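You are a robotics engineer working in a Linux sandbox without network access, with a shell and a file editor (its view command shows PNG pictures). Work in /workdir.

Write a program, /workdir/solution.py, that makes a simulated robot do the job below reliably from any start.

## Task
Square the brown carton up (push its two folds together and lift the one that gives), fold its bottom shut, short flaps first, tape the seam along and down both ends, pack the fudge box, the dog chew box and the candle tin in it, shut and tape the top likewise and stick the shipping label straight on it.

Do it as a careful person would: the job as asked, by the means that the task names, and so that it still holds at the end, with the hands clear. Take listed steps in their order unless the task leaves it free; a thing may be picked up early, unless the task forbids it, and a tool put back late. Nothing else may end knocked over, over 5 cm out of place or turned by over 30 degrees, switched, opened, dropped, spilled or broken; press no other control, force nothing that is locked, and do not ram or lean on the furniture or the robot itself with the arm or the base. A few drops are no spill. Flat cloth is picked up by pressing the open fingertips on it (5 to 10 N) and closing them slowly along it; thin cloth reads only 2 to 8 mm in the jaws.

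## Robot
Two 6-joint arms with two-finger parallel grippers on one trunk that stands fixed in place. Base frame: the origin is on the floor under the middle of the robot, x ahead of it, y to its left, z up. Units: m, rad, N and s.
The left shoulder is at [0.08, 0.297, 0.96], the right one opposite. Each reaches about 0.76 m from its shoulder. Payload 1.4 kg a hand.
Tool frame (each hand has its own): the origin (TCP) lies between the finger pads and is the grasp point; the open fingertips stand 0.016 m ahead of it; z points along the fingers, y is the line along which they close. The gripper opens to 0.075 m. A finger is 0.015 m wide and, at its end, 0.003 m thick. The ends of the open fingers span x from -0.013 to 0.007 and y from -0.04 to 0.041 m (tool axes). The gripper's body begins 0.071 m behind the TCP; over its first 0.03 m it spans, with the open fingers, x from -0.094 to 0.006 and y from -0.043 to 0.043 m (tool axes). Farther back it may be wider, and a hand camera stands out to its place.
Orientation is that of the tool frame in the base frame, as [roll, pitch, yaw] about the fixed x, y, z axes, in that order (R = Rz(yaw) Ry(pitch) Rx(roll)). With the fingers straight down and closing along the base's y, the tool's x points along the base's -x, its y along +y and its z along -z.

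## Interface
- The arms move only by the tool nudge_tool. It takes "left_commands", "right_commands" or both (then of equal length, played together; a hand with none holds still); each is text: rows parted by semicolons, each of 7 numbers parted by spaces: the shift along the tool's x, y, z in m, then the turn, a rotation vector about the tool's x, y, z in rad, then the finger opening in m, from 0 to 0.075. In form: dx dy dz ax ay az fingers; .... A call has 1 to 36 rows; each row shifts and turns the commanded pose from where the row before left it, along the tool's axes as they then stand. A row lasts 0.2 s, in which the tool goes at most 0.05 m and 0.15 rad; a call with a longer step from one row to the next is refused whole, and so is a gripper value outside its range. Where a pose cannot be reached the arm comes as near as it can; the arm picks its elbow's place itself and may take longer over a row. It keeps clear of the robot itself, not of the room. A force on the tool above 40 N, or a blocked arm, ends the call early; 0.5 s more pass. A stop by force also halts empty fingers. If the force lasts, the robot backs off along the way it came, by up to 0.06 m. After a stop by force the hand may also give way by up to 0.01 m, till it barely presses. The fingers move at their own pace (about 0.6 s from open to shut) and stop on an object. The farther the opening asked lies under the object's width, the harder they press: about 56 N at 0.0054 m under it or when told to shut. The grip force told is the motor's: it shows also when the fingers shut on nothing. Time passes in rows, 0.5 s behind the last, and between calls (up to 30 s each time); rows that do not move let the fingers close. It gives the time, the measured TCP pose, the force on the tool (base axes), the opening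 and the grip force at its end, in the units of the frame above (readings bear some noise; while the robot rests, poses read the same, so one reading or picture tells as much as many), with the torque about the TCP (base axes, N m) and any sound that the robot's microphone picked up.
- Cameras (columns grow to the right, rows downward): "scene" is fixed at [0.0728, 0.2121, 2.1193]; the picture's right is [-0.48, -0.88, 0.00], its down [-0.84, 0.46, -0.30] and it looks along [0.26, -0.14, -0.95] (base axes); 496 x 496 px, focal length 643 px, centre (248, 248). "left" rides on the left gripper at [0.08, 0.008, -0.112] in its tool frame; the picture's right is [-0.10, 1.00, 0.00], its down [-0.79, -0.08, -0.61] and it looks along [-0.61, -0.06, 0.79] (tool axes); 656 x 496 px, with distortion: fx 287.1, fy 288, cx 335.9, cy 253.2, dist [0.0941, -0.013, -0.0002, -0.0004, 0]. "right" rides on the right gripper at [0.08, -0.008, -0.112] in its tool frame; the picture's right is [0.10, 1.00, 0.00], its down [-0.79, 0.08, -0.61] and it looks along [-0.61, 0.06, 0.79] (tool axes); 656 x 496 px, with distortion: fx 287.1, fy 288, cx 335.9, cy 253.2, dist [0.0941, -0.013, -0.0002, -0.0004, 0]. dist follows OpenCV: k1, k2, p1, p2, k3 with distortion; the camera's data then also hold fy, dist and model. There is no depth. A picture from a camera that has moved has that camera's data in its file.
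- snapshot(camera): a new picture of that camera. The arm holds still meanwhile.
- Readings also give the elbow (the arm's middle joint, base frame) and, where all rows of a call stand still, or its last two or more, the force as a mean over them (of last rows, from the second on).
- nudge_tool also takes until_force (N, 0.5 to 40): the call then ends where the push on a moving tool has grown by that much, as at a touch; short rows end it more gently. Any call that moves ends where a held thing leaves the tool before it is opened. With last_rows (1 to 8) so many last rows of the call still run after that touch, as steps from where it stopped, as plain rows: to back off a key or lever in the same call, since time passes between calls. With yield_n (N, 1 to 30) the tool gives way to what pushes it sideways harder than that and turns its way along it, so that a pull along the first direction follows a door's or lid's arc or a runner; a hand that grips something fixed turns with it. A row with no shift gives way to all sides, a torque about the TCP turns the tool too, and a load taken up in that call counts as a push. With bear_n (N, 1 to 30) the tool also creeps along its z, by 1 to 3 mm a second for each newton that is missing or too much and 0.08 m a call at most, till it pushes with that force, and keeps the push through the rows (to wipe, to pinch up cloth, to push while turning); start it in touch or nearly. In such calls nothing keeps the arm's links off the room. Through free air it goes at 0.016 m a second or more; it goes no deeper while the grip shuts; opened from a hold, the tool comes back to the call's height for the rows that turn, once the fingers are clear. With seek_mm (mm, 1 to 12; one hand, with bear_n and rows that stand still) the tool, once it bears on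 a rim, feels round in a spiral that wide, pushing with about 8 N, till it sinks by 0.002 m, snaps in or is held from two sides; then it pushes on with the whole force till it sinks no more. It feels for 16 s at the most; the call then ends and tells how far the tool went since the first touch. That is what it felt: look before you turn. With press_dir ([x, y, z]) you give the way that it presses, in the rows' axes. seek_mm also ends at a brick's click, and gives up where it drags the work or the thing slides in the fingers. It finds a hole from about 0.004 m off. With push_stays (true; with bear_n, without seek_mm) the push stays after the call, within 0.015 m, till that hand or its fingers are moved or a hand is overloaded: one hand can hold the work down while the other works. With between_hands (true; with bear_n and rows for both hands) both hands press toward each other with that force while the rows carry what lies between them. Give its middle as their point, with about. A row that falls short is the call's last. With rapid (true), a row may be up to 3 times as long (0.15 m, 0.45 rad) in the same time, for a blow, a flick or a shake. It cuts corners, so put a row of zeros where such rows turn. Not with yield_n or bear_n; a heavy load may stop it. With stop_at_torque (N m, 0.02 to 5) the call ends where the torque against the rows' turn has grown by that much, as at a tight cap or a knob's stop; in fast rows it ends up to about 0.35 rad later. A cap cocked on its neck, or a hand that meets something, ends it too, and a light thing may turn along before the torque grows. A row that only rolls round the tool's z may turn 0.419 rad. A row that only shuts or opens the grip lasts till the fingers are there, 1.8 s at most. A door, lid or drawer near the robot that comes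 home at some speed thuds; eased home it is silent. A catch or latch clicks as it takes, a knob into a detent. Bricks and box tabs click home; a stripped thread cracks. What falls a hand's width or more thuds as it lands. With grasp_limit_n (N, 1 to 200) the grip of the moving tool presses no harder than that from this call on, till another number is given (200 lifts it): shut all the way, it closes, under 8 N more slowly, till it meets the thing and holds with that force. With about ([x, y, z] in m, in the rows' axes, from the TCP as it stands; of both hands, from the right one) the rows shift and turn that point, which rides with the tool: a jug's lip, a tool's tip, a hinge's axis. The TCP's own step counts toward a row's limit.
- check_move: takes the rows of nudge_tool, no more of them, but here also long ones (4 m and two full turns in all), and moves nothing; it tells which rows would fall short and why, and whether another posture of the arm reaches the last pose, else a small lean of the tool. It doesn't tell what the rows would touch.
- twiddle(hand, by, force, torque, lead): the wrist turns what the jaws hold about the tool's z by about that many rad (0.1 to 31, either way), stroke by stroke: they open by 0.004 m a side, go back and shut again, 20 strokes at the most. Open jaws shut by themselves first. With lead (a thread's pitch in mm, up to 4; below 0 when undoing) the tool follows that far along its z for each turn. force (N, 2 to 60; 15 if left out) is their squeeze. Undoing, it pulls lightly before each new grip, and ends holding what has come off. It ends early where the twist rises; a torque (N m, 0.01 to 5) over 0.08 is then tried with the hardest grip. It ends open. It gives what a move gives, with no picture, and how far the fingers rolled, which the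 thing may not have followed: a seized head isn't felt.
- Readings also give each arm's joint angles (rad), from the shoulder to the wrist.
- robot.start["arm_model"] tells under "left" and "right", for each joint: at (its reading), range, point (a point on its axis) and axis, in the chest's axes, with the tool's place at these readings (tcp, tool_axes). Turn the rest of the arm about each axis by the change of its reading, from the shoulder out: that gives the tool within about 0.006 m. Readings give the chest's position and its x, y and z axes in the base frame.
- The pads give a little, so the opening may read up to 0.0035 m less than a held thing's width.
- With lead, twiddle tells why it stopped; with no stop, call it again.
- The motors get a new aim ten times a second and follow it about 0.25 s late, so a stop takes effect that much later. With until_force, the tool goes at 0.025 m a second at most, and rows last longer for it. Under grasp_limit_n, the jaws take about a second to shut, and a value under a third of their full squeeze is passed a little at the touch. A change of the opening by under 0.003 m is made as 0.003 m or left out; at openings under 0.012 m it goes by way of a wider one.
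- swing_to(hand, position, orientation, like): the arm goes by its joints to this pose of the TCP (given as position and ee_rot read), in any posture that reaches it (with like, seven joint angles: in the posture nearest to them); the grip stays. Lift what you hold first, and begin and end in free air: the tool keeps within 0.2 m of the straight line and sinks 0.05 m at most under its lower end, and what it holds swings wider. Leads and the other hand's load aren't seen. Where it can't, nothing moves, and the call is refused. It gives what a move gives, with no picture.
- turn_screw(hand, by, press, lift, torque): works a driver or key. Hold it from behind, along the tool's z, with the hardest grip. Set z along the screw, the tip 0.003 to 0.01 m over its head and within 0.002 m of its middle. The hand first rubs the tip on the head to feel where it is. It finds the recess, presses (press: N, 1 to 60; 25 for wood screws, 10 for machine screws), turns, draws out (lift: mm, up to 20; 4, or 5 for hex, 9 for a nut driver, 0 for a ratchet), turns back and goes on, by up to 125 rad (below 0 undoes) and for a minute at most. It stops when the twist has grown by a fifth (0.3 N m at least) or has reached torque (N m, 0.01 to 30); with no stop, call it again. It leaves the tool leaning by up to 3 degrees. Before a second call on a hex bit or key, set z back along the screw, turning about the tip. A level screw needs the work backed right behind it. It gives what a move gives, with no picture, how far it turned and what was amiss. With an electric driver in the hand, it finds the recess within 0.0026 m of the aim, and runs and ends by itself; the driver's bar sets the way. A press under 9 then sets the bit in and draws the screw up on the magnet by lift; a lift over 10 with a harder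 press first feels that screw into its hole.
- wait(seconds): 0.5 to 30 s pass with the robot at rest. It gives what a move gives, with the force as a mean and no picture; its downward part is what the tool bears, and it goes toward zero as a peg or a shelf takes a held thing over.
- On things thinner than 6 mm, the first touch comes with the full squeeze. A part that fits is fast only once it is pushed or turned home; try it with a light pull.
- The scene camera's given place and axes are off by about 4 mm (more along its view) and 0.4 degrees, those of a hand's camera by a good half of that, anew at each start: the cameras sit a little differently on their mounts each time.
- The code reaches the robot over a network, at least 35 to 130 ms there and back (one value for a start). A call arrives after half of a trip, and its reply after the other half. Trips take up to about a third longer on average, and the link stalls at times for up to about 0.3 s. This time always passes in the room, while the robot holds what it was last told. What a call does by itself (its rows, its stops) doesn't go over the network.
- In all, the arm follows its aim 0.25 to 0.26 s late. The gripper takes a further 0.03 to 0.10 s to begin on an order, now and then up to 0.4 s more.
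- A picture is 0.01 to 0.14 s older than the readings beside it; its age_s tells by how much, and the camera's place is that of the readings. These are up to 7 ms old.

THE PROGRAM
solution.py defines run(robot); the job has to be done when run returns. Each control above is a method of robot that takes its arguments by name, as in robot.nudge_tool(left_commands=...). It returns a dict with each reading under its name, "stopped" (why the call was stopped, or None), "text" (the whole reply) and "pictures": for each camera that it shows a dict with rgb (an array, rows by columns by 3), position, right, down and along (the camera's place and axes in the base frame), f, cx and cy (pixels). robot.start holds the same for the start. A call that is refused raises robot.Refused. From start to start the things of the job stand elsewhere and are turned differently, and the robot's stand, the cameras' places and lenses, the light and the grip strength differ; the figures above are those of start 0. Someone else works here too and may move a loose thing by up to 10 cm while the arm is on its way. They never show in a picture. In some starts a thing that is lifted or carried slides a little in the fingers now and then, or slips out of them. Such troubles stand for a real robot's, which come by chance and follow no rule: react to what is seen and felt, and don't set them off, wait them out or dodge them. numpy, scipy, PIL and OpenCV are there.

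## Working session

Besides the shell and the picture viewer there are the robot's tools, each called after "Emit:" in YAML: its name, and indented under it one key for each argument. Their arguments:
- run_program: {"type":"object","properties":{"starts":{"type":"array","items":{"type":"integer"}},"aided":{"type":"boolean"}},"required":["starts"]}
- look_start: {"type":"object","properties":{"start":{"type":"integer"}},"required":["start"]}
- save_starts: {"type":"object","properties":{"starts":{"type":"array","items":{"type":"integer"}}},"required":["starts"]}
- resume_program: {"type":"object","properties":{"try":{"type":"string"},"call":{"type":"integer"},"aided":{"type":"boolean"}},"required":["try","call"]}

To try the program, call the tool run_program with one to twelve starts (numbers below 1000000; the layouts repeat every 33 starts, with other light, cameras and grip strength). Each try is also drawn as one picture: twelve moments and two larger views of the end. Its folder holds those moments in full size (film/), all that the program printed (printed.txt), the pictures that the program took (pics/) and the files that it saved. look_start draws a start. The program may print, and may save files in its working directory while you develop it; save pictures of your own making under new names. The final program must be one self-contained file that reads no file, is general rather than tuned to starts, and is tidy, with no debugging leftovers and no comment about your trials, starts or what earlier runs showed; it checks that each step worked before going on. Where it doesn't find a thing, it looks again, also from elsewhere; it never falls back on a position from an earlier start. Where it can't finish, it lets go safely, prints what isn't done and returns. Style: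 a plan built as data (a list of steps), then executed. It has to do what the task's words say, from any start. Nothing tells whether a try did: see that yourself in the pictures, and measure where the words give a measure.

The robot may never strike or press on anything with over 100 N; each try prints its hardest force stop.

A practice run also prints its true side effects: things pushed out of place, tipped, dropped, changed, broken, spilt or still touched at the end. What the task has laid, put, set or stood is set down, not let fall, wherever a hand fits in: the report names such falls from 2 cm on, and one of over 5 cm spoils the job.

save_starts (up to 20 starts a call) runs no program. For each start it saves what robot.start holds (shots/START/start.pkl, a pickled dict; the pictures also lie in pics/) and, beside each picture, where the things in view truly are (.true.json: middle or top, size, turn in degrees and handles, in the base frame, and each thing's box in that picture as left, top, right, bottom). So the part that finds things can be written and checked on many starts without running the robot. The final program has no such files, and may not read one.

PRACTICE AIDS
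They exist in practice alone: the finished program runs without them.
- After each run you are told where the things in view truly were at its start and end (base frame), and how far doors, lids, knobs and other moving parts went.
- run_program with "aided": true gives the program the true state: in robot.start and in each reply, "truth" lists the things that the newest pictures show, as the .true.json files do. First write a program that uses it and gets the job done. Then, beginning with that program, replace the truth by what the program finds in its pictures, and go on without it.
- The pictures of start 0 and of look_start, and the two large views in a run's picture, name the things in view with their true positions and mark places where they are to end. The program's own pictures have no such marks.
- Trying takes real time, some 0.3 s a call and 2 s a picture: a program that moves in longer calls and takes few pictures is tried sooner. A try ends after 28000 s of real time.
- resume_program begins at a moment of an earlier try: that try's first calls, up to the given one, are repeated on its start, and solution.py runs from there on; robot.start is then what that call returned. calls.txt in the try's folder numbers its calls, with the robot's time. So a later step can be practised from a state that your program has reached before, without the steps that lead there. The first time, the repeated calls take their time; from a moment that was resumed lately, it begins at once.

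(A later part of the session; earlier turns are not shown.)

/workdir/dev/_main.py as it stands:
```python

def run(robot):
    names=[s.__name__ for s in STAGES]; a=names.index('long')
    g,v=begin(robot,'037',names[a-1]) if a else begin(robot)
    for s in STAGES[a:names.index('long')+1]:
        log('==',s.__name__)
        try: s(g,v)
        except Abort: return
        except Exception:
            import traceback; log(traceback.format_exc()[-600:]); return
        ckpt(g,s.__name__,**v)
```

```bash
cd /workdir; ls dev; cat dev/go.sh; cat dev/rig.py dev/dbg.py
```

```text
_main.py
build.sh
dbg.py
e1.py
e10.py
e11.py
e2.py
e3.py
e4.py
e5.py
e6.py
e7.py
e8.py
e9.py
geo.py
go.sh
kin.py
last.sh
log.txt
mont.py
p1.py
rig.py
t0.py
t1.py
t2.py
t3.py
t4.py
t5.py
#!/bin/bash
# go.sh file.py RUN FROM TO : build a dev program that runs stages FROM..TO
cd /workdir/dev
python3 - "$@" <<'P'
import sys,pickle,glob
f,run,a,b=sys.argv[1:5]
open('_main.py','w').write('''
def run(robot):
    names=[s.__name__ for s in STAGES]; a=names.index(%r)
    g,v=begin(robot,%r,names[a-1]) if a else begin(robot)
    for s in STAGES[a:names.index(%r)+1]:
        log('==',s.__name__)
        try: s(g,v)
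        except Abort: return
        except Exception:
            import traceback; log(traceback.format_exc()[-600:]); return
        ckpt(g,s.__name__,**v)
'''%(a,run,b))
if run!='-':
    d=glob.glob('/workdir/runs/%s*'%run)[0]
    print(d.split('/')[-1],{k:c['n'] for k,c in pickle.load(open(d+'/ck.pkl','rb')).items()})
P
./build.sh kin.py rig.py dbg.py $(grep -q "^from p1" $1 && echo p1.py) $1 _main.py
from kin import *
HANDS = ("left", "right")
OPEN = 0.075

def between(A, B, s):
    R = A[:3, :3] @ Rot.from_rotvec(s * rotvec(A[:3, :3].T @ B[:3, :3])).as_matrix()
    return pose(A[:3, 3] + s * (B[:3, 3] - A[:3, 3]), R)

def gap(A, B):
    return np.linalg.norm(B[:3, 3] - A[:3, 3]), np.linalg.norm(rotvec(A[:3, :3].T @ B[:3, :3]))

def shifted(T, d):
    return pose(T[:3, 3] + d, T[:3, :3])

class Rig:
    def __init__(self, robot):
        self.robot = robot
        self.last = robot.start
        self.arm = {h: Arm(robot.start, h) for h in HANDS}
        self.cmd = {h: self.at(h) for h in HANDS}
        self.grip = {h: OPEN for h in HANDS}

    def at(self, hand):
        r = self.last
        return pose(r[hand + "_position"], Rot.from_euler("xyz", r[hand + "_ee_rot"]).as_matrix())

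    def joints(self, hand):
        return np.array(self.last[hand + "_joint angles"])[list(JOINTS)]

    def width(self, hand):
        return self.last[hand + "_width"]

    def force(self, hand):
        return np.array(self.last.get(hand + "_mean force", self.last[hand + "_contact_force"]))

    def move(self, step=0.035, turn=0.13, grip=None, rest=0, **kw):
        paths = {h: kw.pop(h) for h in HANDS if h in kw}
        paths = {h: list(p) if isinstance(p, list) else [p] for h, p in paths.items()}
        self.grip.update(grip or {})
        rows = {h: [] for h in paths}
        prev = {h: self.cmd[h] for h in paths}
        for k in range(len(next(iter(paths.values())))):
            gaps = [gap(prev[h], paths[h][k]) for h in paths]
            n = int(np.ceil(max(1, *[max(d / step, a / turn) for d, a in gaps]) - 1e-9))
            for h in paths:
                rows[h] += [between(prev[h], paths[h][k], (i + 1) / n) for i in range(n)]
                prev[h] = paths[h][k]
        for h in paths:
            rows[h] += [prev[h]] * rest
        for h in paths:
            q = self.joints(h)
            for i, T in enumerate(rows[h]):
                rows[h][i], q = self.arm[h].nearest(T, q)
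            self.note(h, paths[h][-1], rows[h][-1])
        prev, fine = dict(self.cmd), {h: [] for h in paths}
        for k in range(len(next(iter(rows.values())))):
            n = int(max(max(d / 0.048, a / 0.145) for d, a in (gap(prev[h], rows[h][k]) for h in paths))) + 1
            for h in paths:
                fine[h] += [between(prev[h], rows[h][k], (i + 1) / n) for i in range(n)]
                prev[h] = rows[h][k]
        rows = fine
        total = len(next(iter(rows.values())))
        size = int(np.ceil(total / np.ceil(total / 36)))
        for k in range(0, total, size):
            text = {}
            for h in paths:
                lines = []
                for T in rows[h][k:k + size]:
                    D = np.linalg.inv(self.cmd[h]) @ T
                    lines.append(" ".join("%.6f" % v for v in (*D[:3, 3], *rotvec(D[:3, :3]), self.grip[h])))
                    self.cmd[h] = T
                text[h + "_commands"] = ";".join(lines)
            self.last = self.robot.nudge_tool(**text, **kw)
            why = self.last["stopped"] or next((v for k, v in self.last.items() if "out of reach" in k), None)
            if why:
                for h in paths:
                    self.cmd[h] = self.at(h)
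                return why

    def note(self, *a):
        pass

    def jaws(self, **kw):
        grip = {h: kw.pop(h) for h in HANDS if h in kw}
        return self.move(grip=grip, **{h: self.cmd[h] for h in grip}, **kw)

    def wait(self, seconds):
        self.last = self.robot.wait(seconds=seconds)

    def snap(self, camera):
        self.shot = self.robot.snapshot(camera=camera)
        return self.shot["pictures"][camera]
from rig import *
import pickle, os, json, cv2
np.set_printoptions(precision=4, suppress=True, linewidth=170)
_log = open('log.txt', 'w')
def log(*a):
    print(*a, file=_log, flush=True)
_n = [0]
TRUTH = {}
def upd(r):
    for t in r.get('truth', []) or []:
        TRUTH[t['name']] = t
    return {t['name']: t for t in r.get('truth', []) or []}
def pic(g, cam, tag):
    p = g.snap(cam)
    _n[0] += 1
    name = '%02d%s_%s' % (_n[0], cam[0], tag)
    cv2.imwrite(name + '.png', p['rgb'][..., ::-1])
    pickle.dump(dict(pic=p, truth=g.shot.get('truth'), last={k: v for k, v in g.last.items() if k not in ('pictures', 'truth')}), open(name + '.pkl', 'wb'))
    upd(g.shot)
    return p
_prev = {}
def ints(v, k=1):
    return ','.join('%d' % round(x * k) for x in v)
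def state(g, tag, hands=HANDS):
    T = upd(g.last)
    s = '%s t%.0f' % (tag, g.last['clock'])
    if g.last.get('stopped'): s += ' STOP(' + str(g.last['stopped'])[8:60] + ')'
    for k in g.last:
        if 'sound' in k or 'heard' in k or 'micro' in k: s += ' %s=%s' % (k, g.last[k])
    def changed(key, text):
        if _prev.get(key) != text:
            _prev[key] = text
            return ' ' + key + text
        return ''
    for key, n in (('C', 'brown carton'), ('G', 'red tape gun'), ('L', 'shipping label'), ('Fu', 'fudge box'), ('Do', 'dog chew box'), ('Ti', 'candle tin')):
        c = T.get(n)
        if c: s += changed(key, '[%s y%.0f t%s]' % (ints(c['centre'], 1000), c.get('yaw'), c.get('tilt')))
    for n, t in sorted(T.items(), key=lambda a: a[0].split()[::-1]):
        if 'now' in t and 'back wall' not in n:
            w = n.split()[2:]
            s += changed(''.join(x[0] for x in w[:2]) if len(w) == 3 else 'W', '=%d' % round(t['now']))
    for h in hands:
        M, C = g.at(h), g.cmd[h]
        s += ' |%s %s e%s r%s F%s w%.1f' % (h[0], ints(M[:3, 3], 1000), ints(M[:3, 3] - C[:3, 3], 1000), ints(np.degrees(rotvec(M[:3, :3] @ C[:3, :3].T))), ints(g.force(h)), g.width(h) * 1000)
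    log(s)
def tip(p, R, ahead=0.016):
    return pose(np.asarray(p, float) - R[:, 2] * ahead, R)
D2R = np.pi / 180
DOWN = axes([0, 0, -1], y=[0, 1, 0])
BOARD = 0.748

import glob
UP = np.array([0, 0, 1.])
class Proxy:
    def __init__(self, robot):
        self.r = robot; self.Refused = robot.Refused; self.start = dict(robot.start); self.n = 0
    def __getattr__(self, name):
        f = getattr(self.r, name)
        def call(**kw):
            self.n += 1
            return f(**kw)
        return call
def key(r):
    return (round(r['clock'], 1), tuple(r['left_position']), tuple(r['right_position']))
CK = {}
def ckpt(g, name, **v):
    CK[name] = dict(clock=g.last['clock'], pos=np.r_[g.last['left_position'], g.last['right_position']], cmd=dict(g.cmd), grip=dict(g.grip), v=v, n=g.robot.n, truth=dict(TRUTH))
    pickle.dump(CK, open('ck.pkl', 'wb'))
    log('CKPT', name, 'call', g.robot.n)
def begin(robot, run=None, name=None):
    robot = Proxy(robot)
    if 'arm_model' not in robot.start or run:
        s0 = pickle.load(open('/workdir/shots/0/start.pkl', 'rb'))
        robot.start['arm_model'] = s0['arm_model']; robot.start['chest position'] = s0['chest position']
    g = Rig(robot)
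    v = {}
    if run:
        c = pickle.load(open(glob.glob('/workdir/runs/%s*/ck.pkl' % run)[0], 'rb'))[name]
        g.cmd, g.grip, v, robot.n = c['cmd'], c['grip'], c['v'], c['n']
        TRUTH.update(c['truth'])
        log('resumed', g.last['clock'], c['clock'], ints(np.r_[g.last['left_position'], g.last['right_position']] - c['pos'], 1000))
    upd(robot.start)
    return g, v
class Abort(Exception): pass
_move = Rig.move
def _checked(self, **kw):
    why = _move(self, **kw)
    if why and not any(k in kw for k in ('until_force', 'stop_at_torque')):
        state(self, 'ABORT ' + str(why)[:150]); pic(self, 'scene', 'abort'); raise Abort()
    return why
Rig.move = _checked
def _note(self, h, A, B):
    d, a = gap(A, B)
    if d > .002 or a > .03: log('  lean', h, ints(A[:3, 3], 1000), '%.0fmm %.0fdeg' % (d * 1000, np.degrees(a)))
Rig.note = _note

def aim(eye, target, xh=(0, 0, -1)):
    """tool pose whose camera at eye sees target in the free upper part of the picture"""
    eye = np.array(eye, float)
    R = axes(np.array(target) - eye, x=xh) @ rot([0, 1, 0], 14 * D2R)
    return pose(eye - R @ [0.08, 0, -0.112], R)
def settle(g, h, T, n=2):
    for _ in range(n):
        M, C = g.at(h), g.cmd[h]
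        g.move(**{h: pose(C[:3, 3] + T[:3, 3] - M[:3, 3], T[:3, :3] @ M[:3, :3].T @ C[:3, :3])}, rest=1)
    C = g.cmd[h]
    dp, dR = C[:3, 3] - T[:3, 3], C[:3, :3] @ T[:3, :3].T
    return lambda X: pose(X[:3, 3] + dp, dR @ X[:3, :3])
_known = set(['stopped', 'text', 'clock', 'chest position', 'chest axes', 'truth', 'pictures'] + [h + k for h in HANDS for k in ('_position', '_ee_rot', '_contact_force', '_mean force', '_moment', '_width', '_gripper_force', '_joint angles', '_elbow', " joints allow a turn about the tool's z of")])
_getattr = Proxy.__getattr__
def _noisy(self, name):
    f = _getattr(self, name)
    def call(**kw):
        r = f(**kw)
        if name in ('nudge_tool', 'wait', 'swing_to'):
            ex = {k: v for k, v in r.items() if k not in _known}
            if ex: log('  extra', str(ex)[:330])
        return r
    return call
Proxy.__getattr__ = _noisy
```

```bash
cd /workdir; cat dev/p1.py; cat dev/kin.py; cat dev/geo.py
```

```text
from dbg import *
S=dict(left=1,right=-1); X=np.array([1.,0,0]); Y=np.array([0,1.,0])
def walls(g):
    log('   ',' '.join(n.split()[2][0]+':'+ints(t['centre'],1000) for n,t in upd(g.last).items() if n.endswith(' wall')))
def Rb(b): return axes([np.cos(b*D2R),0,-np.sin(b*D2R)],y=[0,1,0])
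def square(g,v):
    c=np.array(TRUTH['brown carton']['centre']); yaw=TRUTH['brown carton']['yaw']*D2R
    u=np.array([np.cos(yaw),np.sin(yaw),0]); up=UP; c[2]=BOARD; fw=np.cross(up,u)
    def RLf(th): return axes(u*np.sin(th*D2R)-up*np.cos(th*D2R)+fw*0.35,x=[-1,0,0])
    def RRf(th): return axes(-u*np.sin(th*D2R)-up*np.cos(th*D2R),x=[-1,0,0])
    RL=RLf(38); RR=RRf(15)
    pl=c-u*0.13-fw*0.005; pr=c+u*0.31
    g.move(left=tip(pl+up*0.15,RL),right=tip(pr+up*0.15,RR),grip=dict(left=0,right=0))
    g.move(left=tip(pl-up*0.002,RL),right=tip(pr-up*0.002,RR),step=0.02)
    g.move(left=shifted(g.cmd['left'],u*0.025),right=shifted(g.cmd['right'],-u*0.04),step=0.008); state(g,'in',[])
    def at(a,D): return tip(c-u*.12+D*(u*np.cos(a*D2R)+up*np.sin(a*D2R))-up*0.002,RRf(15-a*0.4))
    g.move(right=[at(4,0.39),at(15,0.39),at(25,0.39),at(30,0.39),at(30,0.35),at(33,0.31),at(35,0.28)],step=0.015); state(g,'sq',[])
    d=np.array([.483,-.11,BOARD])-c
    g.move(left=shifted(g.cmd['left'],up*.014-u*.012),step=.01)
    g.move(left=shifted(g.cmd['left'],d),right=shifted(g.cmd['right'],d),step=.01); state(g,'shift',[]); c=c+d
    v['c']=c; v['u']=u
def further(g,v):
    c,u=v['c'],v['u']; up=UP; fw=np.cross(UP,u)
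    def RRf(th): return axes(-u*np.sin(th*D2R)-up*np.cos(th*D2R)+fw*.2,x=[-1,0,0])
    def at(W):
        return tip(c+u*.125+.17*(u*np.cos(W*D2R)+up*np.sin(W*D2R))-up*.008,RRf(0))
    L=g.cmd['left']; p=L[:3,3]+L[:3,2]*.016
    g.move(left=tip(p-up*.003,axes(u*np.sin(55*D2R)-up*np.cos(55*D2R)+fw*0.35,x=[-1,0,0])),right=at(95),step=.01,turn=.06); state(g,'tilt')
    g.move(right=[at(W) for W in (110,120,128)],step=.01); g.wait(10); state(g,'far',[])
    g.move(right=[at(W) for W in (115,100,85,75)]+[shifted(at(70),u*.05+up*.03)],step=.015); state(g,'back',[])
    g.move(left=shifted(g.cmd['left'],-u*.05+up*.08))
    W=TRUTH['brown carton right wall']['now']*D2R; v['W']=W
    v['c']=np.array(TRUTH['brown carton']['centre'])+.085*(u*np.cos(W)+up*np.sin(W))
def Rf(b,psi=20): return rot(Y,b*D2R)@axes([np.cos(psi*D2R),np.sin(psi*D2R),0],y=[0,0,-1])
def pinch(g,v):
    W=v['W']; c=np.array(TRUTH['brown carton']['centre']); u=v['u']; fw=np.cross(UP,u)
    P=c+.17*(u*np.cos(W)+UP*np.sin(W))-fw*.108
    g.move(left=shifted(g.cmd['left'],[-.05,.1,.1]))
    g.move(right=[shifted(g.cmd['right'],[-.08,0,.08]),pose(P+[-.075,-.08,.06],Rf(45)),pose(P+[-.06,-.02,.022],Rf(35)),pose(P+UP*.005,Rf(25))],grip=dict(right=.06),step=.025,rest=1); state(g,'pre')
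    g.move(right=pose(P+[.002,.003,.022],Rf(25)),grip=dict(right=.025),step=.006,rest=1); state(g,'half')
    g.move(right=pose(P+[.02,.02,.09],Rf(25)),grip=dict(right=0),step=.018,rest=1); state(g,'pinch')
    v['P']=P
def stand(g,v):
    P=v['P']; K=np.array([.365,-.08,BOARD])
    def at(a): return K+rot(Y,a*D2R)@np.array([-.243,0,.17])
    g.move(right=[pose(P+[.02,.04,.14],Rf(45)),pose(at(65)+UP*.025,Rf(76))],step=.02,turn=.09,rest=2); state(g,'up')
    g.move(right=[pose(at(a),Rf(76)) for a in (65,70,75,80,85,90)],step=.015,rest=2); state(g,'down')
def T_(n): return np.array(TRUTH['brown carton'+n]['centre'])
def frame(g):
    c=T_(''); yaw=TRUTH['brown carton']['yaw']*D2R; u=np.array([np.cos(yaw),np.sin(yaw),0]); fw=np.cross(UP,u)
    W=[TRUTH[n]['now'] for n in ('brown carton right wall','brown carton left wall') if n in upd(g.shot)][0]*D2R
    e=u*np.cos(W)+fw*np.sin(W)
    return c+e*.085,u,e
def flaps(g): pic(g,'scene','f'); log({k[13:].replace(' flap',''):t['now'] for k,t in upd(g.shot).items() if 'now' in t and 'top' not in k})
def Rn(h,b=87,psi=20): return rot(Y,b*D2R)@axes([np.cos(psi*D2R),-S[h]*np.sin(psi*D2R),0],y=[0,0,S[h]])
def hold(g,h,front):
    P=front*[1,1,0]+[-.003,S[h]*.07,BOARD+.246]; T=pose(P,Rn(h))
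    g.move(**{h:[shifted(T,[-.012,S[h]*.05,.085]),shifted(T,[-.01,0,.06]),T]},grip={h:.06},rest=1)
    g.jaws(**{h:0}); state(g,'hold')
def letgo(g,h):
    g.jaws(**{h:.04}); C=g.cmd[h]
    g.move(**{h:[shifted(C,[-.01,0,.06]),shifted(C,[-.03,S[h]*.2,.08])]})
def fold(g,h,c):
    def at(th,r=.068):
        o=Y*S[h]; R=axes(-o*np.sin(40*D2R)-UP*np.cos(40*D2R),x=o)
        return tip(c+o*.12+r*(UP*np.cos(th*D2R)-o*np.sin(th*D2R))+X*np.interp(th,[45,100],[-.062,0]),R)
    g.move(**{h:[shifted(at(-30),UP*.06+Y*S[h]*.04),shifted(at(-30),Y*S[h]*.03)]},grip={h:0},rest=1); state(g,'pre')
    for ths in ((-15,0),(15,30),(45,60),(75,90),(100,110,120),(135,150)):
        g.move(**{h:[at(t) for t in ths]},step=.012); state(g,'th%d'%ths[-1])
    flaps(g)
    g.move(**{h:[at(110),at(80),shifted(at(40),UP*.04+Y*S[h]*.05)]},step=.02,rest=1); state(g,'out',[])
def release(g,v):
    g.move(left=shifted(g.cmd['left'],UP*.14))
    g.jaws(right=.04); C=g.cmd['right']; g.move(right=[shifted(C,[-.01,-.02,.06]),shifted(C,[-.07,-.2,.08])]); state(g,'off',[])
def short(g,v):
    pic(g,'scene','a'); c,u,e=frame(g); c[2]=BOARD+.186; n=-u
    def at(h,th,lead,r=.066):
        o=n*S[h]; R=axes(-o*np.sin(42*D2R)-UP*np.cos(42*D2R),x=o); t=th*D2R
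        return tip(c+o*.122+r*(UP*np.cos(t)-o*np.sin(t))-lead*(UP*np.sin(t)+o*np.cos(t)),R)
    g.move(**{h:[shifted(at(h,0,-.05),UP*.06),at(h,0,-.03)] for h in HANDS},grip=dict(left=.06,right=.06),rest=1); state(g,'pre')
    for ths in ((0,10,20,30,45),(60,75,90,105,120,126)):
        g.move(**{h:[at(h,t,min(.022,t*.001)) for t in ths] for h in HANDS},step=.012); state(g,'th%d'%ths[-1])
        if abs(TRUTH['brown carton right wall']['now']-90)>14: break
    g.wait(18); state(g,'dwell')
    g.move(**{h:[at(h,100,0),at(h,80,0),shifted(at(h,40,0),UP*.04+n*S[h]*.05)] for h in HANDS},step=.02,rest=1); state(g,'out',[])
    flaps(g)
def long(g,v):
    pic(g,'scene','a'); c,u,e=frame(g); c[2]=BOARD+.19; fw=np.cross(UP,u)
    RL=axes(u*np.sin(42*D2R)-UP*np.cos(42*D2R),x=-u)
    L=tip(c-u*.062-fw*.035-UP*.03,RL)
    def fm(th,o): t=th*D2R; return UP*np.cos(t)-o*np.sin(t), o*np.cos(t)+UP*np.sin(t)
    def RP(th): f,m=fm(th,fw); return axes(-f*np.cos(.66)-u*np.sin(.66),y=m)
    def P(th,r=.06): return pose(c+fw*.087+u*.06+fm(th,fw)[0]*r,RP(th))
    g.move(left=[shifted(L,UP*.1-u*.03),shifted(L,UP*.06),L],right=[shifted(P(4),UP*.07+u*.05),shifted(P(4),UP*.06),P(4)],grip=dict(left=0,right=.05),rest=1); state(g,'pre')
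    g.jaws(right=0)
    g.move(right=[shifted(P(t),-UP*.008) for t in (10,20,30,42,56)],turn=.08); state(g,'th56')
    g.move(left=[shifted(L,UP*.05-u*.02),shifted(L,UP*.11-u*.09)]); state(g,'free',[])
    RN=axes(unit(fw+u*.5)*np.cos(.7)-UP*np.sin(.7),x=-UP)
    def N(th,lead,r=.07):
        f,m=fm(th,-fw); return tip(c-fw*.087+f*r-m*lead+u*np.interp(th,[50,90],[.04,-.01]),RN)
    g.move(right=[shifted(P(t),-UP*.008) for t in (46,36)])
    g.move(left=[shifted(N(0,-.04),UP*.07-u*.12),shifted(N(0,-.035),-u*.03),N(0,-.02)],rest=1); state(g,'pre')
    for ths in ((0,8,16),(30,45),(60,75,90)):
        g.move(left=[N(t,min(.035,t*.0025)) for t in ths],right=[shifted(P(36),-UP*.008-fw*.02*np.cos(t*D2R)*min(1,t/16)) for t in ths],step=.012); state(g,'th%d'%ths[-1])
        if TRUTH['brown carton front bottom flap']['now']<ths[-1]-20: pic(g,'scene','jam'); raise Abort()
    def Q(th,lean,lead,w=.05,r=.062):
        R=RP(lean); return tip(c+fw*.087+u*.06+fm(th,fw)[0]*r-R[:,1]*w/2-UP*lead,R)
    g.move(right=Q(35,25,.005),grip=dict(right=.05),turn=.06,rest=1); state(g,'open')
    for t,lean,lead in ((55,20,.02),(75,12,.025),(90,8,.03)):
        g.move(right=Q(t,lean,lead),step=.012,turn=.1); state(g,'p%d'%t)
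    pic(g,'scene','in')
    g.move(**{h:[shifted(g.cmd[h],UP*.1),shifted(g.cmd[h],UP*.14-u*S[h]*.15)] for h in HANDS},step=.025,rest=1); state(g,'out',[])
    flaps(g)
STAGES=[square,further,pinch,stand,release,short,long]
import numpy as np
from scipy.spatial.transform import Rotation as Rot

def unit(v):
    v = np.asarray(v, float)
    return v / np.linalg.norm(v)

def rot(axis, angle):
    x, y, z = unit(axis)
    c, s = np.cos(angle), np.sin(angle)
    k = 1 - c
    return np.array([[c + x*x*k, x*y*k - z*s, x*z*k + y*s],
                     [y*x*k + z*s, c + y*y*k, y*z*k - x*s],
                     [z*x*k - y*s, z*y*k + x*s, c + z*z*k]])

def rotvec(R):
    return Rot.from_matrix(R).as_rotvec()

def pose(p, R=None):
    T = np.eye(4)
    T[:3, 3] = p
    if R is not None:
        T[:3, :3] = R
    return T

def axes(z, x=None, y=None):
    """Tool orientation from the fingers' direction and a hint for the x or the y axis."""
    z = unit(z)
    if x is not None:
        y = unit(np.cross(z, x))
    x = unit(np.cross(y, z))
    return np.column_stack([x, np.cross(z, x), z])

JOINTS = (0, 1, 3, 4, 5, 6)

class Arm:
    def __init__(self, start, hand):
        m = start["arm_model"][hand]
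        chest = np.array(start["chest position"])
        self.at = np.array([m["at"][j] for j in JOINTS])
        self.lo, self.hi = np.array([m["range"][j] for j in JOINTS]).T
        self.points = np.array([m["point"][j] for j in JOINTS]) + chest
        self.dirs = np.array([unit(m["axis"][j]) for j in JOINTS])
        self.home = pose(np.array(m["tcp"]) + chest, Rot.from_matrix(np.array(m["tool_axes"]).T).as_matrix())

    def chain(self, q):
        R, t = np.eye(3), np.zeros(3)
        pts, dirs = [], []
        for p, a, d in zip(self.points, self.dirs, q - self.at):
            pts.append(R @ p + t)
            dirs.append(R @ a)
            Q = rot(a, d)
            t = t + R @ (p - Q @ p)
            R = R @ Q
        return pose(t, R) @ self.home, np.array(pts), np.array(dirs)

    def fk(self, q):
        return self.chain(q)[0]

    def jac(self, q):
        T, pts, dirs = self.chain(q)
        return T, np.vstack([np.cross(dirs, T[:3, 3] - pts).T, dirs.T])

    def ik(self, T, q, margin=0.0, iters=40, lever=0.25):
        """Joint angles for a pose; lever weighs a radian of turn against a metre of shift."""
        lo, hi = self.lo + margin, self.hi - margin
        q = np.clip(q, lo, hi)
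        w = np.array([1, 1, 1, lever, lever, lever])
        for _ in range(iters):
            F, J = self.jac(q)
            e = np.r_[T[:3, 3] - F[:3, 3], rotvec(T[:3, :3] @ F[:3, :3].T)] * w
            if np.linalg.norm(e) < 5e-5:
                break
            J = J * w[:, None]
            for _ in range(2):
                dq = np.linalg.solve(J.T @ J + 2e-5 * np.eye(6), J.T @ e)
                J[:, ((q <= lo) & (dq < 0)) | ((q >= hi) & (dq > 0))] = 0
            if np.abs(dq).max() < 1e-4:
                break
            q = np.clip(q + dq * min(1, 0.4 / np.abs(dq).max()), lo, hi)
        return q, float(np.linalg.norm(e))

    def nearest(self, T, q):
        """The pose itself if it is in reach, else the same place with the tool leaning."""
        q, miss = self.ik(T, q, margin=0.02)
        if miss < 3e-4:
            return T, q
        q, _ = self.ik(T, q, margin=0.02, lever=0.02)
        return self.fk(q), q
"""Offline geometry: hand/arm/carton as convex pieces, clearance and drawing."""
import sys; sys.path.insert(0, '/workdir/dev')
from rig import *
import pickle, cv2, itertools
from scipy.spatial import ConvexHull
np.set_printoptions(precision=3, suppress=True, linewidth=170)
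D2R = np.pi / 180; UP = np.array([0, 0, 1.]); BOARD = 0.748
S0 = pickle.load(open('/workdir/shots/0/start.pkl', 'rb'))
ARM = {h: Arm(S0, h) for h in HANDS}
def tip(p, R, ahead=0.016): return pose(np.asarray(p, float) - R[:, 2] * ahead, R)
def boxv(x, y, z): return np.array(list(itertools.product(x, y, z)), float)
def tf(T, P): return np.asarray(P) @ T[:3, :3].T + T[:3, 3]
def cyl(a, b, r, n=8):
    a, b = np.array(a, float), np.array(b, float); d = unit(b - a); e = unit(np.cross(d, [0.3, 0.5, 0.81])); f = np.cross(d, e)
    ring = np.array([r * (np.cos(t) * e + np.sin(t) * f) for t in np.arange(n) * 2 * np.pi / n])
    return np.r_[a + ring, b + ring]
def hand_parts(T, w):
    P = {}
    for s, n in ((1, 'f+'), (-1, 'f-')):
        P[n] = np.r_[boxv((-.008, .007), (s * w / 2, s * (w / 2 + .003)), (.016,)), boxv((-.066, .007), (s * w / 2, s * (w / 2 + .026)), (-.068,))]
    P['body'] = boxv((-.094, .006), (-.043, .043), (-.101, -.071))
    P['motor'] = cyl((-.044, 0, -.1), (-.044, 0, -.2), .032)
    P['cam'] = np.r_[boxv((.068, .096), (-.018, .018), (-.128, -.1))]
    P['stalk'] = boxv((-.02, .07), (-.006, .006), (-.128, -.116))
    return {k: tf(T, v) for k, v in P.items()}
def arm_parts(h, q, w):
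    T, p, d = ARM[h].chain(q)
    P = hand_parts(T, w)
    P['j6'] = cyl(p[4] - d[4] * .02, p[4] + d[4] * .02, .035) if False else cyl(p[4] - (p[4] - p[5] - d[5] * ((p[4] - p[5]) @ d[5])) * 0.1, p[4] + unit(p[4] - p[5] - d[5] * ((p[4] - p[5]) @ d[5])) * .045, .033)
    P['j5'] = cyl(p[3] - d[3] * .035, p[3] + d[3] * .035, .04)
    P['fore'] = cyl(p[2], p[3], .042)
    P['upper'] = cyl(p[1], p[2], .042)
    return P
LEN, WID, HGT, FLAP = .24, .17, .101, .085
def carton_parts(T, W=90, flaps={}):
    """Frame: x along the long walls, y front->back, z bottom->top, origin mid."""
    c, s = np.cos(W * D2R), np.sin(W * D2R); e = np.array([c, s, 0]) * WID / 2; x = np.array([LEN / 2, 0, 0])
    K = [-x - e, x - e, x + e, -x + e]; P = {}
    for n, a, b in zip('frbl', K, K[1:] + K[:1]):
        d = unit(b - a); inn = np.cross(UP, d)
        P[n + 'W'] = np.array([p + UP * z + inn * t for p in (a, b) for z in (-HGT / 2, HGT / 2) for t in (-.002, .002)])
        for end, sg in (('b', -1), ('t', 1)):
            an = flaps.get(n + end, 0) * D2R; v = UP * sg * np.cos(an) + inn * np.sin(an); nn = np.cross(d, v)
            P[n + end] = np.array([p + UP * sg * HGT / 2 + v * l + nn * t for p in (a + d * .003, b - d * .003) for l in (0, FLAP) for t in (-.002, .002)])
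    return {k: tf(T, v) for k, v in P.items()}
def dist(A, B):
    """Distance of convex hulls (0 if they meet), by Frank-Wolfe steps."""
    v = A.mean(0) - B.mean(0); lo = -1
    for i in range(60):
        n = np.linalg.norm(v)
        if n < 2e-4: return 0.
        s = A[np.argmin(A @ v)] - B[np.argmax(B @ v)]
        lo = max(lo, s @ v / n)
        if n - lo < 5e-4 or lo > .06: break
        d = s - v; v = v + d * np.clip(-(v @ d) / (d @ d), 0, 1)
    return max(lo, 0.)
def near(PA, PB, lim=.01, skip=()):
    out = []
    for a, A in PA.items():
        for b, B in PB.items():
            if (a, b) in skip: continue
            if np.any(A.min(0) - B.max(0) > lim) or np.any(B.min(0) - A.max(0) > lim): continue
            d = dist(A, B)
            if d < lim: out.append((a, b, round(d * 1000)))
    return out
SEEDS = {'left': [np.array([.2, .8, 1.7, .3, 1.57, 0])], 'right': [np.array([.2, .8, 1.7, .3, 1.57, 0])]}
def ik(h, T, q=None):
    q, e = ARM[h].ik(T, SEEDS[h][0] if q is None else q, iters=60)
    return q, e, min((q - ARM[h].lo).min(), (ARM[h].hi - q).min())
def draw(groups, name='a', c=(.4, 0, .95), sc=550, size=420, frames=None):
    def one(groups):
        ims = []
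        for u, v in (((0, -1, 0), (-1, 0, 0)), ((0, -1, 0), (0, 0, -1)), ((1, 0, 0), (0, 0, -1))):
            im = np.full((size, size, 3), 255, np.uint8)
            for P, col in groups:
                for V in P.values():
                    px = np.c_[(V - c) @ u, (V - c) @ v] * sc + size / 2
                    cv2.polylines(im, [cv2.convexHull(px.astype(np.int32))], True, col, 1, cv2.LINE_AA)
            ims.append(im)
        return np.hstack(ims)
    cv2.imwrite('/workdir/v/%s.png' % name, np.vstack([one(g) for g in (frames or [groups])]))
```

View /workdir/start0/pics/000_scene.png

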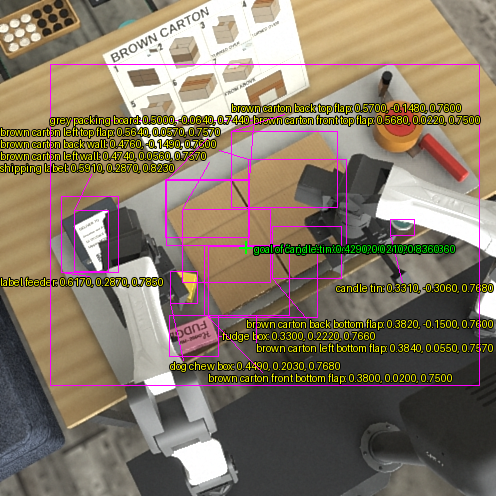

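```bash
cd /workdir; ls; ls runs | tail -8; ls runs/040*; cat runs/040*/log.txt; cat dev/e4.py dev/e5.py; cat shots/0/pics/*scene.true.json | head -c 6000
```

```text
L
__pycache__
dev
pics
runs
shots
solution.py
start0
v
033_start11
034_start11
035_start11
036_start11
037_start11
038_start11
039_start11
040_start11
01s_a.pkl
01s_a.png
02s_jam.pkl
02s_jam.png
calls.txt
film
film.png
log.txt
pics
printed.txt
solution.py
resumed 88.9 88.9 0,0,0,0,-1,0
== long
pre t95 C[351,-86,884 y-85 t90] L[545,260,823 y-90 t0] Fu[310,240,766 y-86 t0] Do[418,236,768 y-146 t0] Ti[315,-355,768 y-90 t0] bb=1 fb=0 lb=107 rb=81 ft=1 rt=0 W=88 |l 399,-14,934 e5,-1,15 r-2,-2,-1 F-1,0,2 w0.0 |r 524,-133,1002 e0,1,4 r0,0,0 F-4,0,-2 w49.8
th56 t100 C[354,-94,884 y-84 t90] bb=56 lb=109 rb=86 ft=0 W=92 |l 399,-14,934 e4,-1,14 r-2,-2,-1 F1,-1,3 w0.0 |r 481,-134,972 e3,4,9 r1,0,0 F2,-1,3 w2.7
free t102 lb=89
pre t107 C[351,-94,884 y-84 t90] bb=38 lb=88 rb=84 W=91 |l 320,-124,1018 e-1,2,0 r0,0,0 F-2,1,-1 w0.0 |r 492,-133,987 e0,4,8 r1,-1,0 F-1,0,1 w2.7
th16 t109 C[354,-96,885 y-86 t90] bb=40 fb=13 rb=85 |l 360,-136,1005 e-34,-16,-1 r-1,4,-5 F-8,2,0 w0.0 |r 491,-138,986 e17,0,8 r1,-3,-1 F8,1,-1 w2.7
th45 t110 C[371,-100,886 y-88 t90] bb=42 fb=16 |l 379,-143,1000 e-36,-25,27 r-4,1,-6 F-12,0,7 w0.0 |r 504,-148,986 e25,-10,8 r0,-5,-4 F9,-2,0 w2.7
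from dbg import *
def gripf(al,gx=-.07,flip=1):
    a=al*D2R
    R=axes([np.cos(a),0,-np.sin(a)],x=flip*np.array([np.sin(a),0,np.cos(a)]))
    return tip([gx,-.018,-.024],R)
def gunpose():
    t=TRUTH['red tape gun']; return pose(t['centre'],rot(UP,t['yaw']*D2R))
def run(robot):
    g,_=begin(robot)
    g.move(right=pose([.3,-.4,.95],DOWN)); pic(g,'right','look'); log(TRUTH['red tape gun'])
    G=gunpose(); H=gripf(90,-.06,-1)
    g.move(right=[shifted(G@H,UP*.12),shifted(G@H,UP*.05)],grip=dict(right=.055)); g.move(right=G@H,step=.015); state(g,'down',['right'])
    g.jaws(right=0); state(g,'grip',['right'])
    G2=pose(G[:3,3],rot(UP,35*D2R))
    g.move(right=[shifted(G@H,UP*.02),shifted(G2@H,UP*.02),G2@H],step=.015,turn=.08); state(g,'turned',['right'])
    g.jaws(right=.055); g.move(right=shifted(g.cmd['right'],UP*.1)); state(g,'up',['right'])
    G=gunpose(); H=gripf(60,-.045,1)
    A=shifted(G@H,UP*.1)
    mid=[pose(g.cmd['right'][:3,3],rot(UP,a*D2R)@g.cmd['right'][:3,:3]) for a in (-60,-120,-170)]
    g.move(right=mid+[A]); state(g,'over',['right']); log(g.joints('right'))
    g.move(right=G@H,step=.015); state(g,'down',['right']); pic(g,'right','down')
    g.jaws(right=0); state(g,'grip',['right'])
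    G=gunpose(); Hm=np.linalg.inv(G)@g.at('right'); log(Hm)
    g.move(right=shifted(g.cmd['right'],UP*.15),step=.02); state(g,'lift',['right']); log(TRUTH['red tape gun'])
    Gu=pose([.42,-.32,1.02],np.column_stack([[0,0,-1],[0,-1,0],[-1,0,0]]))
    g.move(right=Gu@Hm,turn=.1,rest=3); state(g,'upright',['right']); log(TRUTH['red tape gun'],g.joints('right'))
    ckpt(g,'up',Hm=Hm)
    g.move(left=pose([.42,.05,.9],axes([.3,-1,-.9],x=[0,0,-1]))); state(g,'look',['left'])
    pic(g,'left','up'); pic(g,'scene','up'); pic(g,'right','up')
from dbg import *
ROLL=np.array([.14,-.048,0])
def run(robot):
    g,v=begin(robot,'013','up'); Hm=v['Hm']
    def gun(p,th=0):
        R=rot([1,0,0],-th*D2R)@np.column_stack([[0,0,-1],[0,-1,0],[-1,0,0]])
        return pose(np.array(p)-R@ROLL,R)@Hm
    def st(tag):
        G=g.at('right')@np.linalg.inv(Hm)
        state(g,tag+' roller %s th%.0f'%(ints(G[:3,3]+G[:3,:3]@ROLL,1000),np.degrees(np.arctan2(-G[1,0],-G[2,0]))),['right'])
    g.move(left=aim([.56,-.0,.86],[.425,-.2,.76]),right=gun([.425,-.25,.83]),grip=dict(left=.075))
    z=.762+.0125
    def P(y,dz,th=0): return gun([.425,y,z+dz],th)
    g.move(right=P(-.25,-.02),step=.01,rest=2); st('press')
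    for y in (-.23,-.2):
        g.move(right=P(y,-.02),step=.01,rest=2); st('y%.2f'%y)
    g.move(right=P(-.18,.08),step=.01,rest=2); st('lifted')
    pic(g,'scene','lift'); pic(g,'left','lift')
    g.move(right=[P(-.18,.06,-25),P(-.18,-.01,-25)],step=.01,rest=2); st('press')
    g.move(right=[P(-.14,-.01,-25)],step=.01,rest=2); st('drag')
    g.move(right=P(-.12,.08),step=.01,rest=2); st('lifted')
    pic(g,'scene','lift'); pic(g,'left','lift')
    log([k for k in g.last], g.last['text'][:1500])
{"time_s": 0.0, "things": [{"name": "brown carton", "centre": [0.474, 0.021, 0.75], "size": [0.24, 0.101, 0.004], "yaw": -89.0, "tilt": 0, "foot_top_z": [0.748, 0.751]}, {"name": "fudge box", "centre": [0.33, 0.222, 0.766], "size": [0.11, 0.052, 0.036], "yaw": 82.0, "tilt": 0, "foot_top_z": [0.748, 0.784], "box": [169, 315, 218, 356]}, {"name": "brown carton inside", "top": [0.429, 0.021, 0.836], "size": [0.228, 0.158], "yaw": -89.0}, {"name": "dog chew box", "centre": [0.449, 0.203, 0.768], "size": [0.1, 0.055, 0.04], "yaw": -130.0, "tilt": 0, "foot_top_z": [0.748, 0.788], "box": [170, 271, 197, 303]}, {"name": "candle tin", "centre": [0.331, -0.306, 0.768], "size": [0.055, 0.055, 0.04], "yaw": 73.0, "tilt": 0, "foot_top_z": [0.748, 0.788], "box": [390, 219, 414, 235]}, {"name": "shipping label", "centre": [0.591, 0.287, 0.823], "size": [0.076, 0.114, 0.0], "yaw": -89.0, "tilt": 0, "foot_top_z": [0.822, 0.824], "box": [74, 210, 108, 271]}, {"name": "brown carton back bottom flap", "centre": [0.382, -0.15, 0.76], "handles": [[0.347, -0.189, 0.76]], "moves": "turns", "axis": [0.01, -1.0, 0.0], "pivot": [0.425, -0.149, 0.76], "now": 0.0, "shut_open": [90.0, 0.0], "box": [272, 226, 341, 278]}, {"name": "brown carton left bottom flap", "centre": [0.384, 0.055, 0.757], "handles": [[0.349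, 0.028, 0.758]], "moves": "turns", "axis": [0.01, -1.0, 0.03], "pivot": [0.427, 0.056, 0.757], "now": 0.0, "shut_open": [90.0, 0.0], "box": [204, 245, 289, 315]}, {"name": "brown carton left wall", "centre": [0.474, 0.056, 0.757], "moves": "turns", "axis": [-1.0, -0.01, 0.0], "pivot": [0.475, -0.029, 0.758], "now": 2.0, "shut_open": [90.0, 0.0], "box": [182, 209, 270, 282]}, {"name": "brown carton front bottom flap", "centre": [0.38, 0.02, 0.75], "handles": [[0.345, 0.059, 0.75]], "moves": "turns", "axis": [-0.01, 1.0, 0.0], "pivot": [0.423, 0.02, 0.75], "now": 0.0, "shut_open": [90.0, 0.0], "box": [208, 246, 317, 317]}, {"name": "label feeder", "centre": [0.617, 0.287, 0.785], "size": [0.12, 0.118, 0.075], "yaw": -89.0, "tilt": 0, "foot_top_z": [0.748, 0.823], "box": [61, 196, 118, 272]}, {"name": "brown carton back wall", "centre": [0.476, -0.149, 0.76], "moves": "turns", "axis": [-1.0, -0.01, 0.0], "pivot": [0.477, -0.269, 0.758], "now": 178.0, "shut_open": [90.0, 0.0], "box": [248, 159, 346, 246]}, {"name": "brown carton left top flap", "centre": [0.564, 0.057, 0.757], "handles": [[0.598, 0.057, 0.757]], "moves": "turns", "axis": [-0.01, 1.0, -0.03], "pivot": [0.52, 0.057, 0.757], "now": 0.0, "shut_open": [90.0, 0.0], "box": [166, 180, 248, 245]}, {"name": "grey packing board", "centre": [0.5, -0.064, 0.744], "size": [0.92, 0.37, 0.008], "yaw": -89.0, "tilt": 0, "foot_top_z": [0.74, 0.748], "box": [50, 64, 479, 385]}, {"name": "brown carton front top flap", "centre": [0.568, 0.022, 0.75], "handles": [[0.603, 0.022, 0.75]], "moves": "turns", "axis": [0.01, -1.0, 0.0], "pivot": [0.525, 0.021, 0.75], "now": 0.0, "shut_open": [90.0, 0.0], "box": [165, 179, 249, 237]}, {"name": "brown carton back top flap", "centre": [0.57, -0.148, 0.76], "handles": [[0.604, -0.148, 0.76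]], "moves": "turns", "axis": [-0.01, 1.0, 0.0], "pivot": [0.526, -0.148, 0.76], "now": 0.0, "shut_open": [90.0, 0.0], "box": [231, 131, 337, 207]}]}
```

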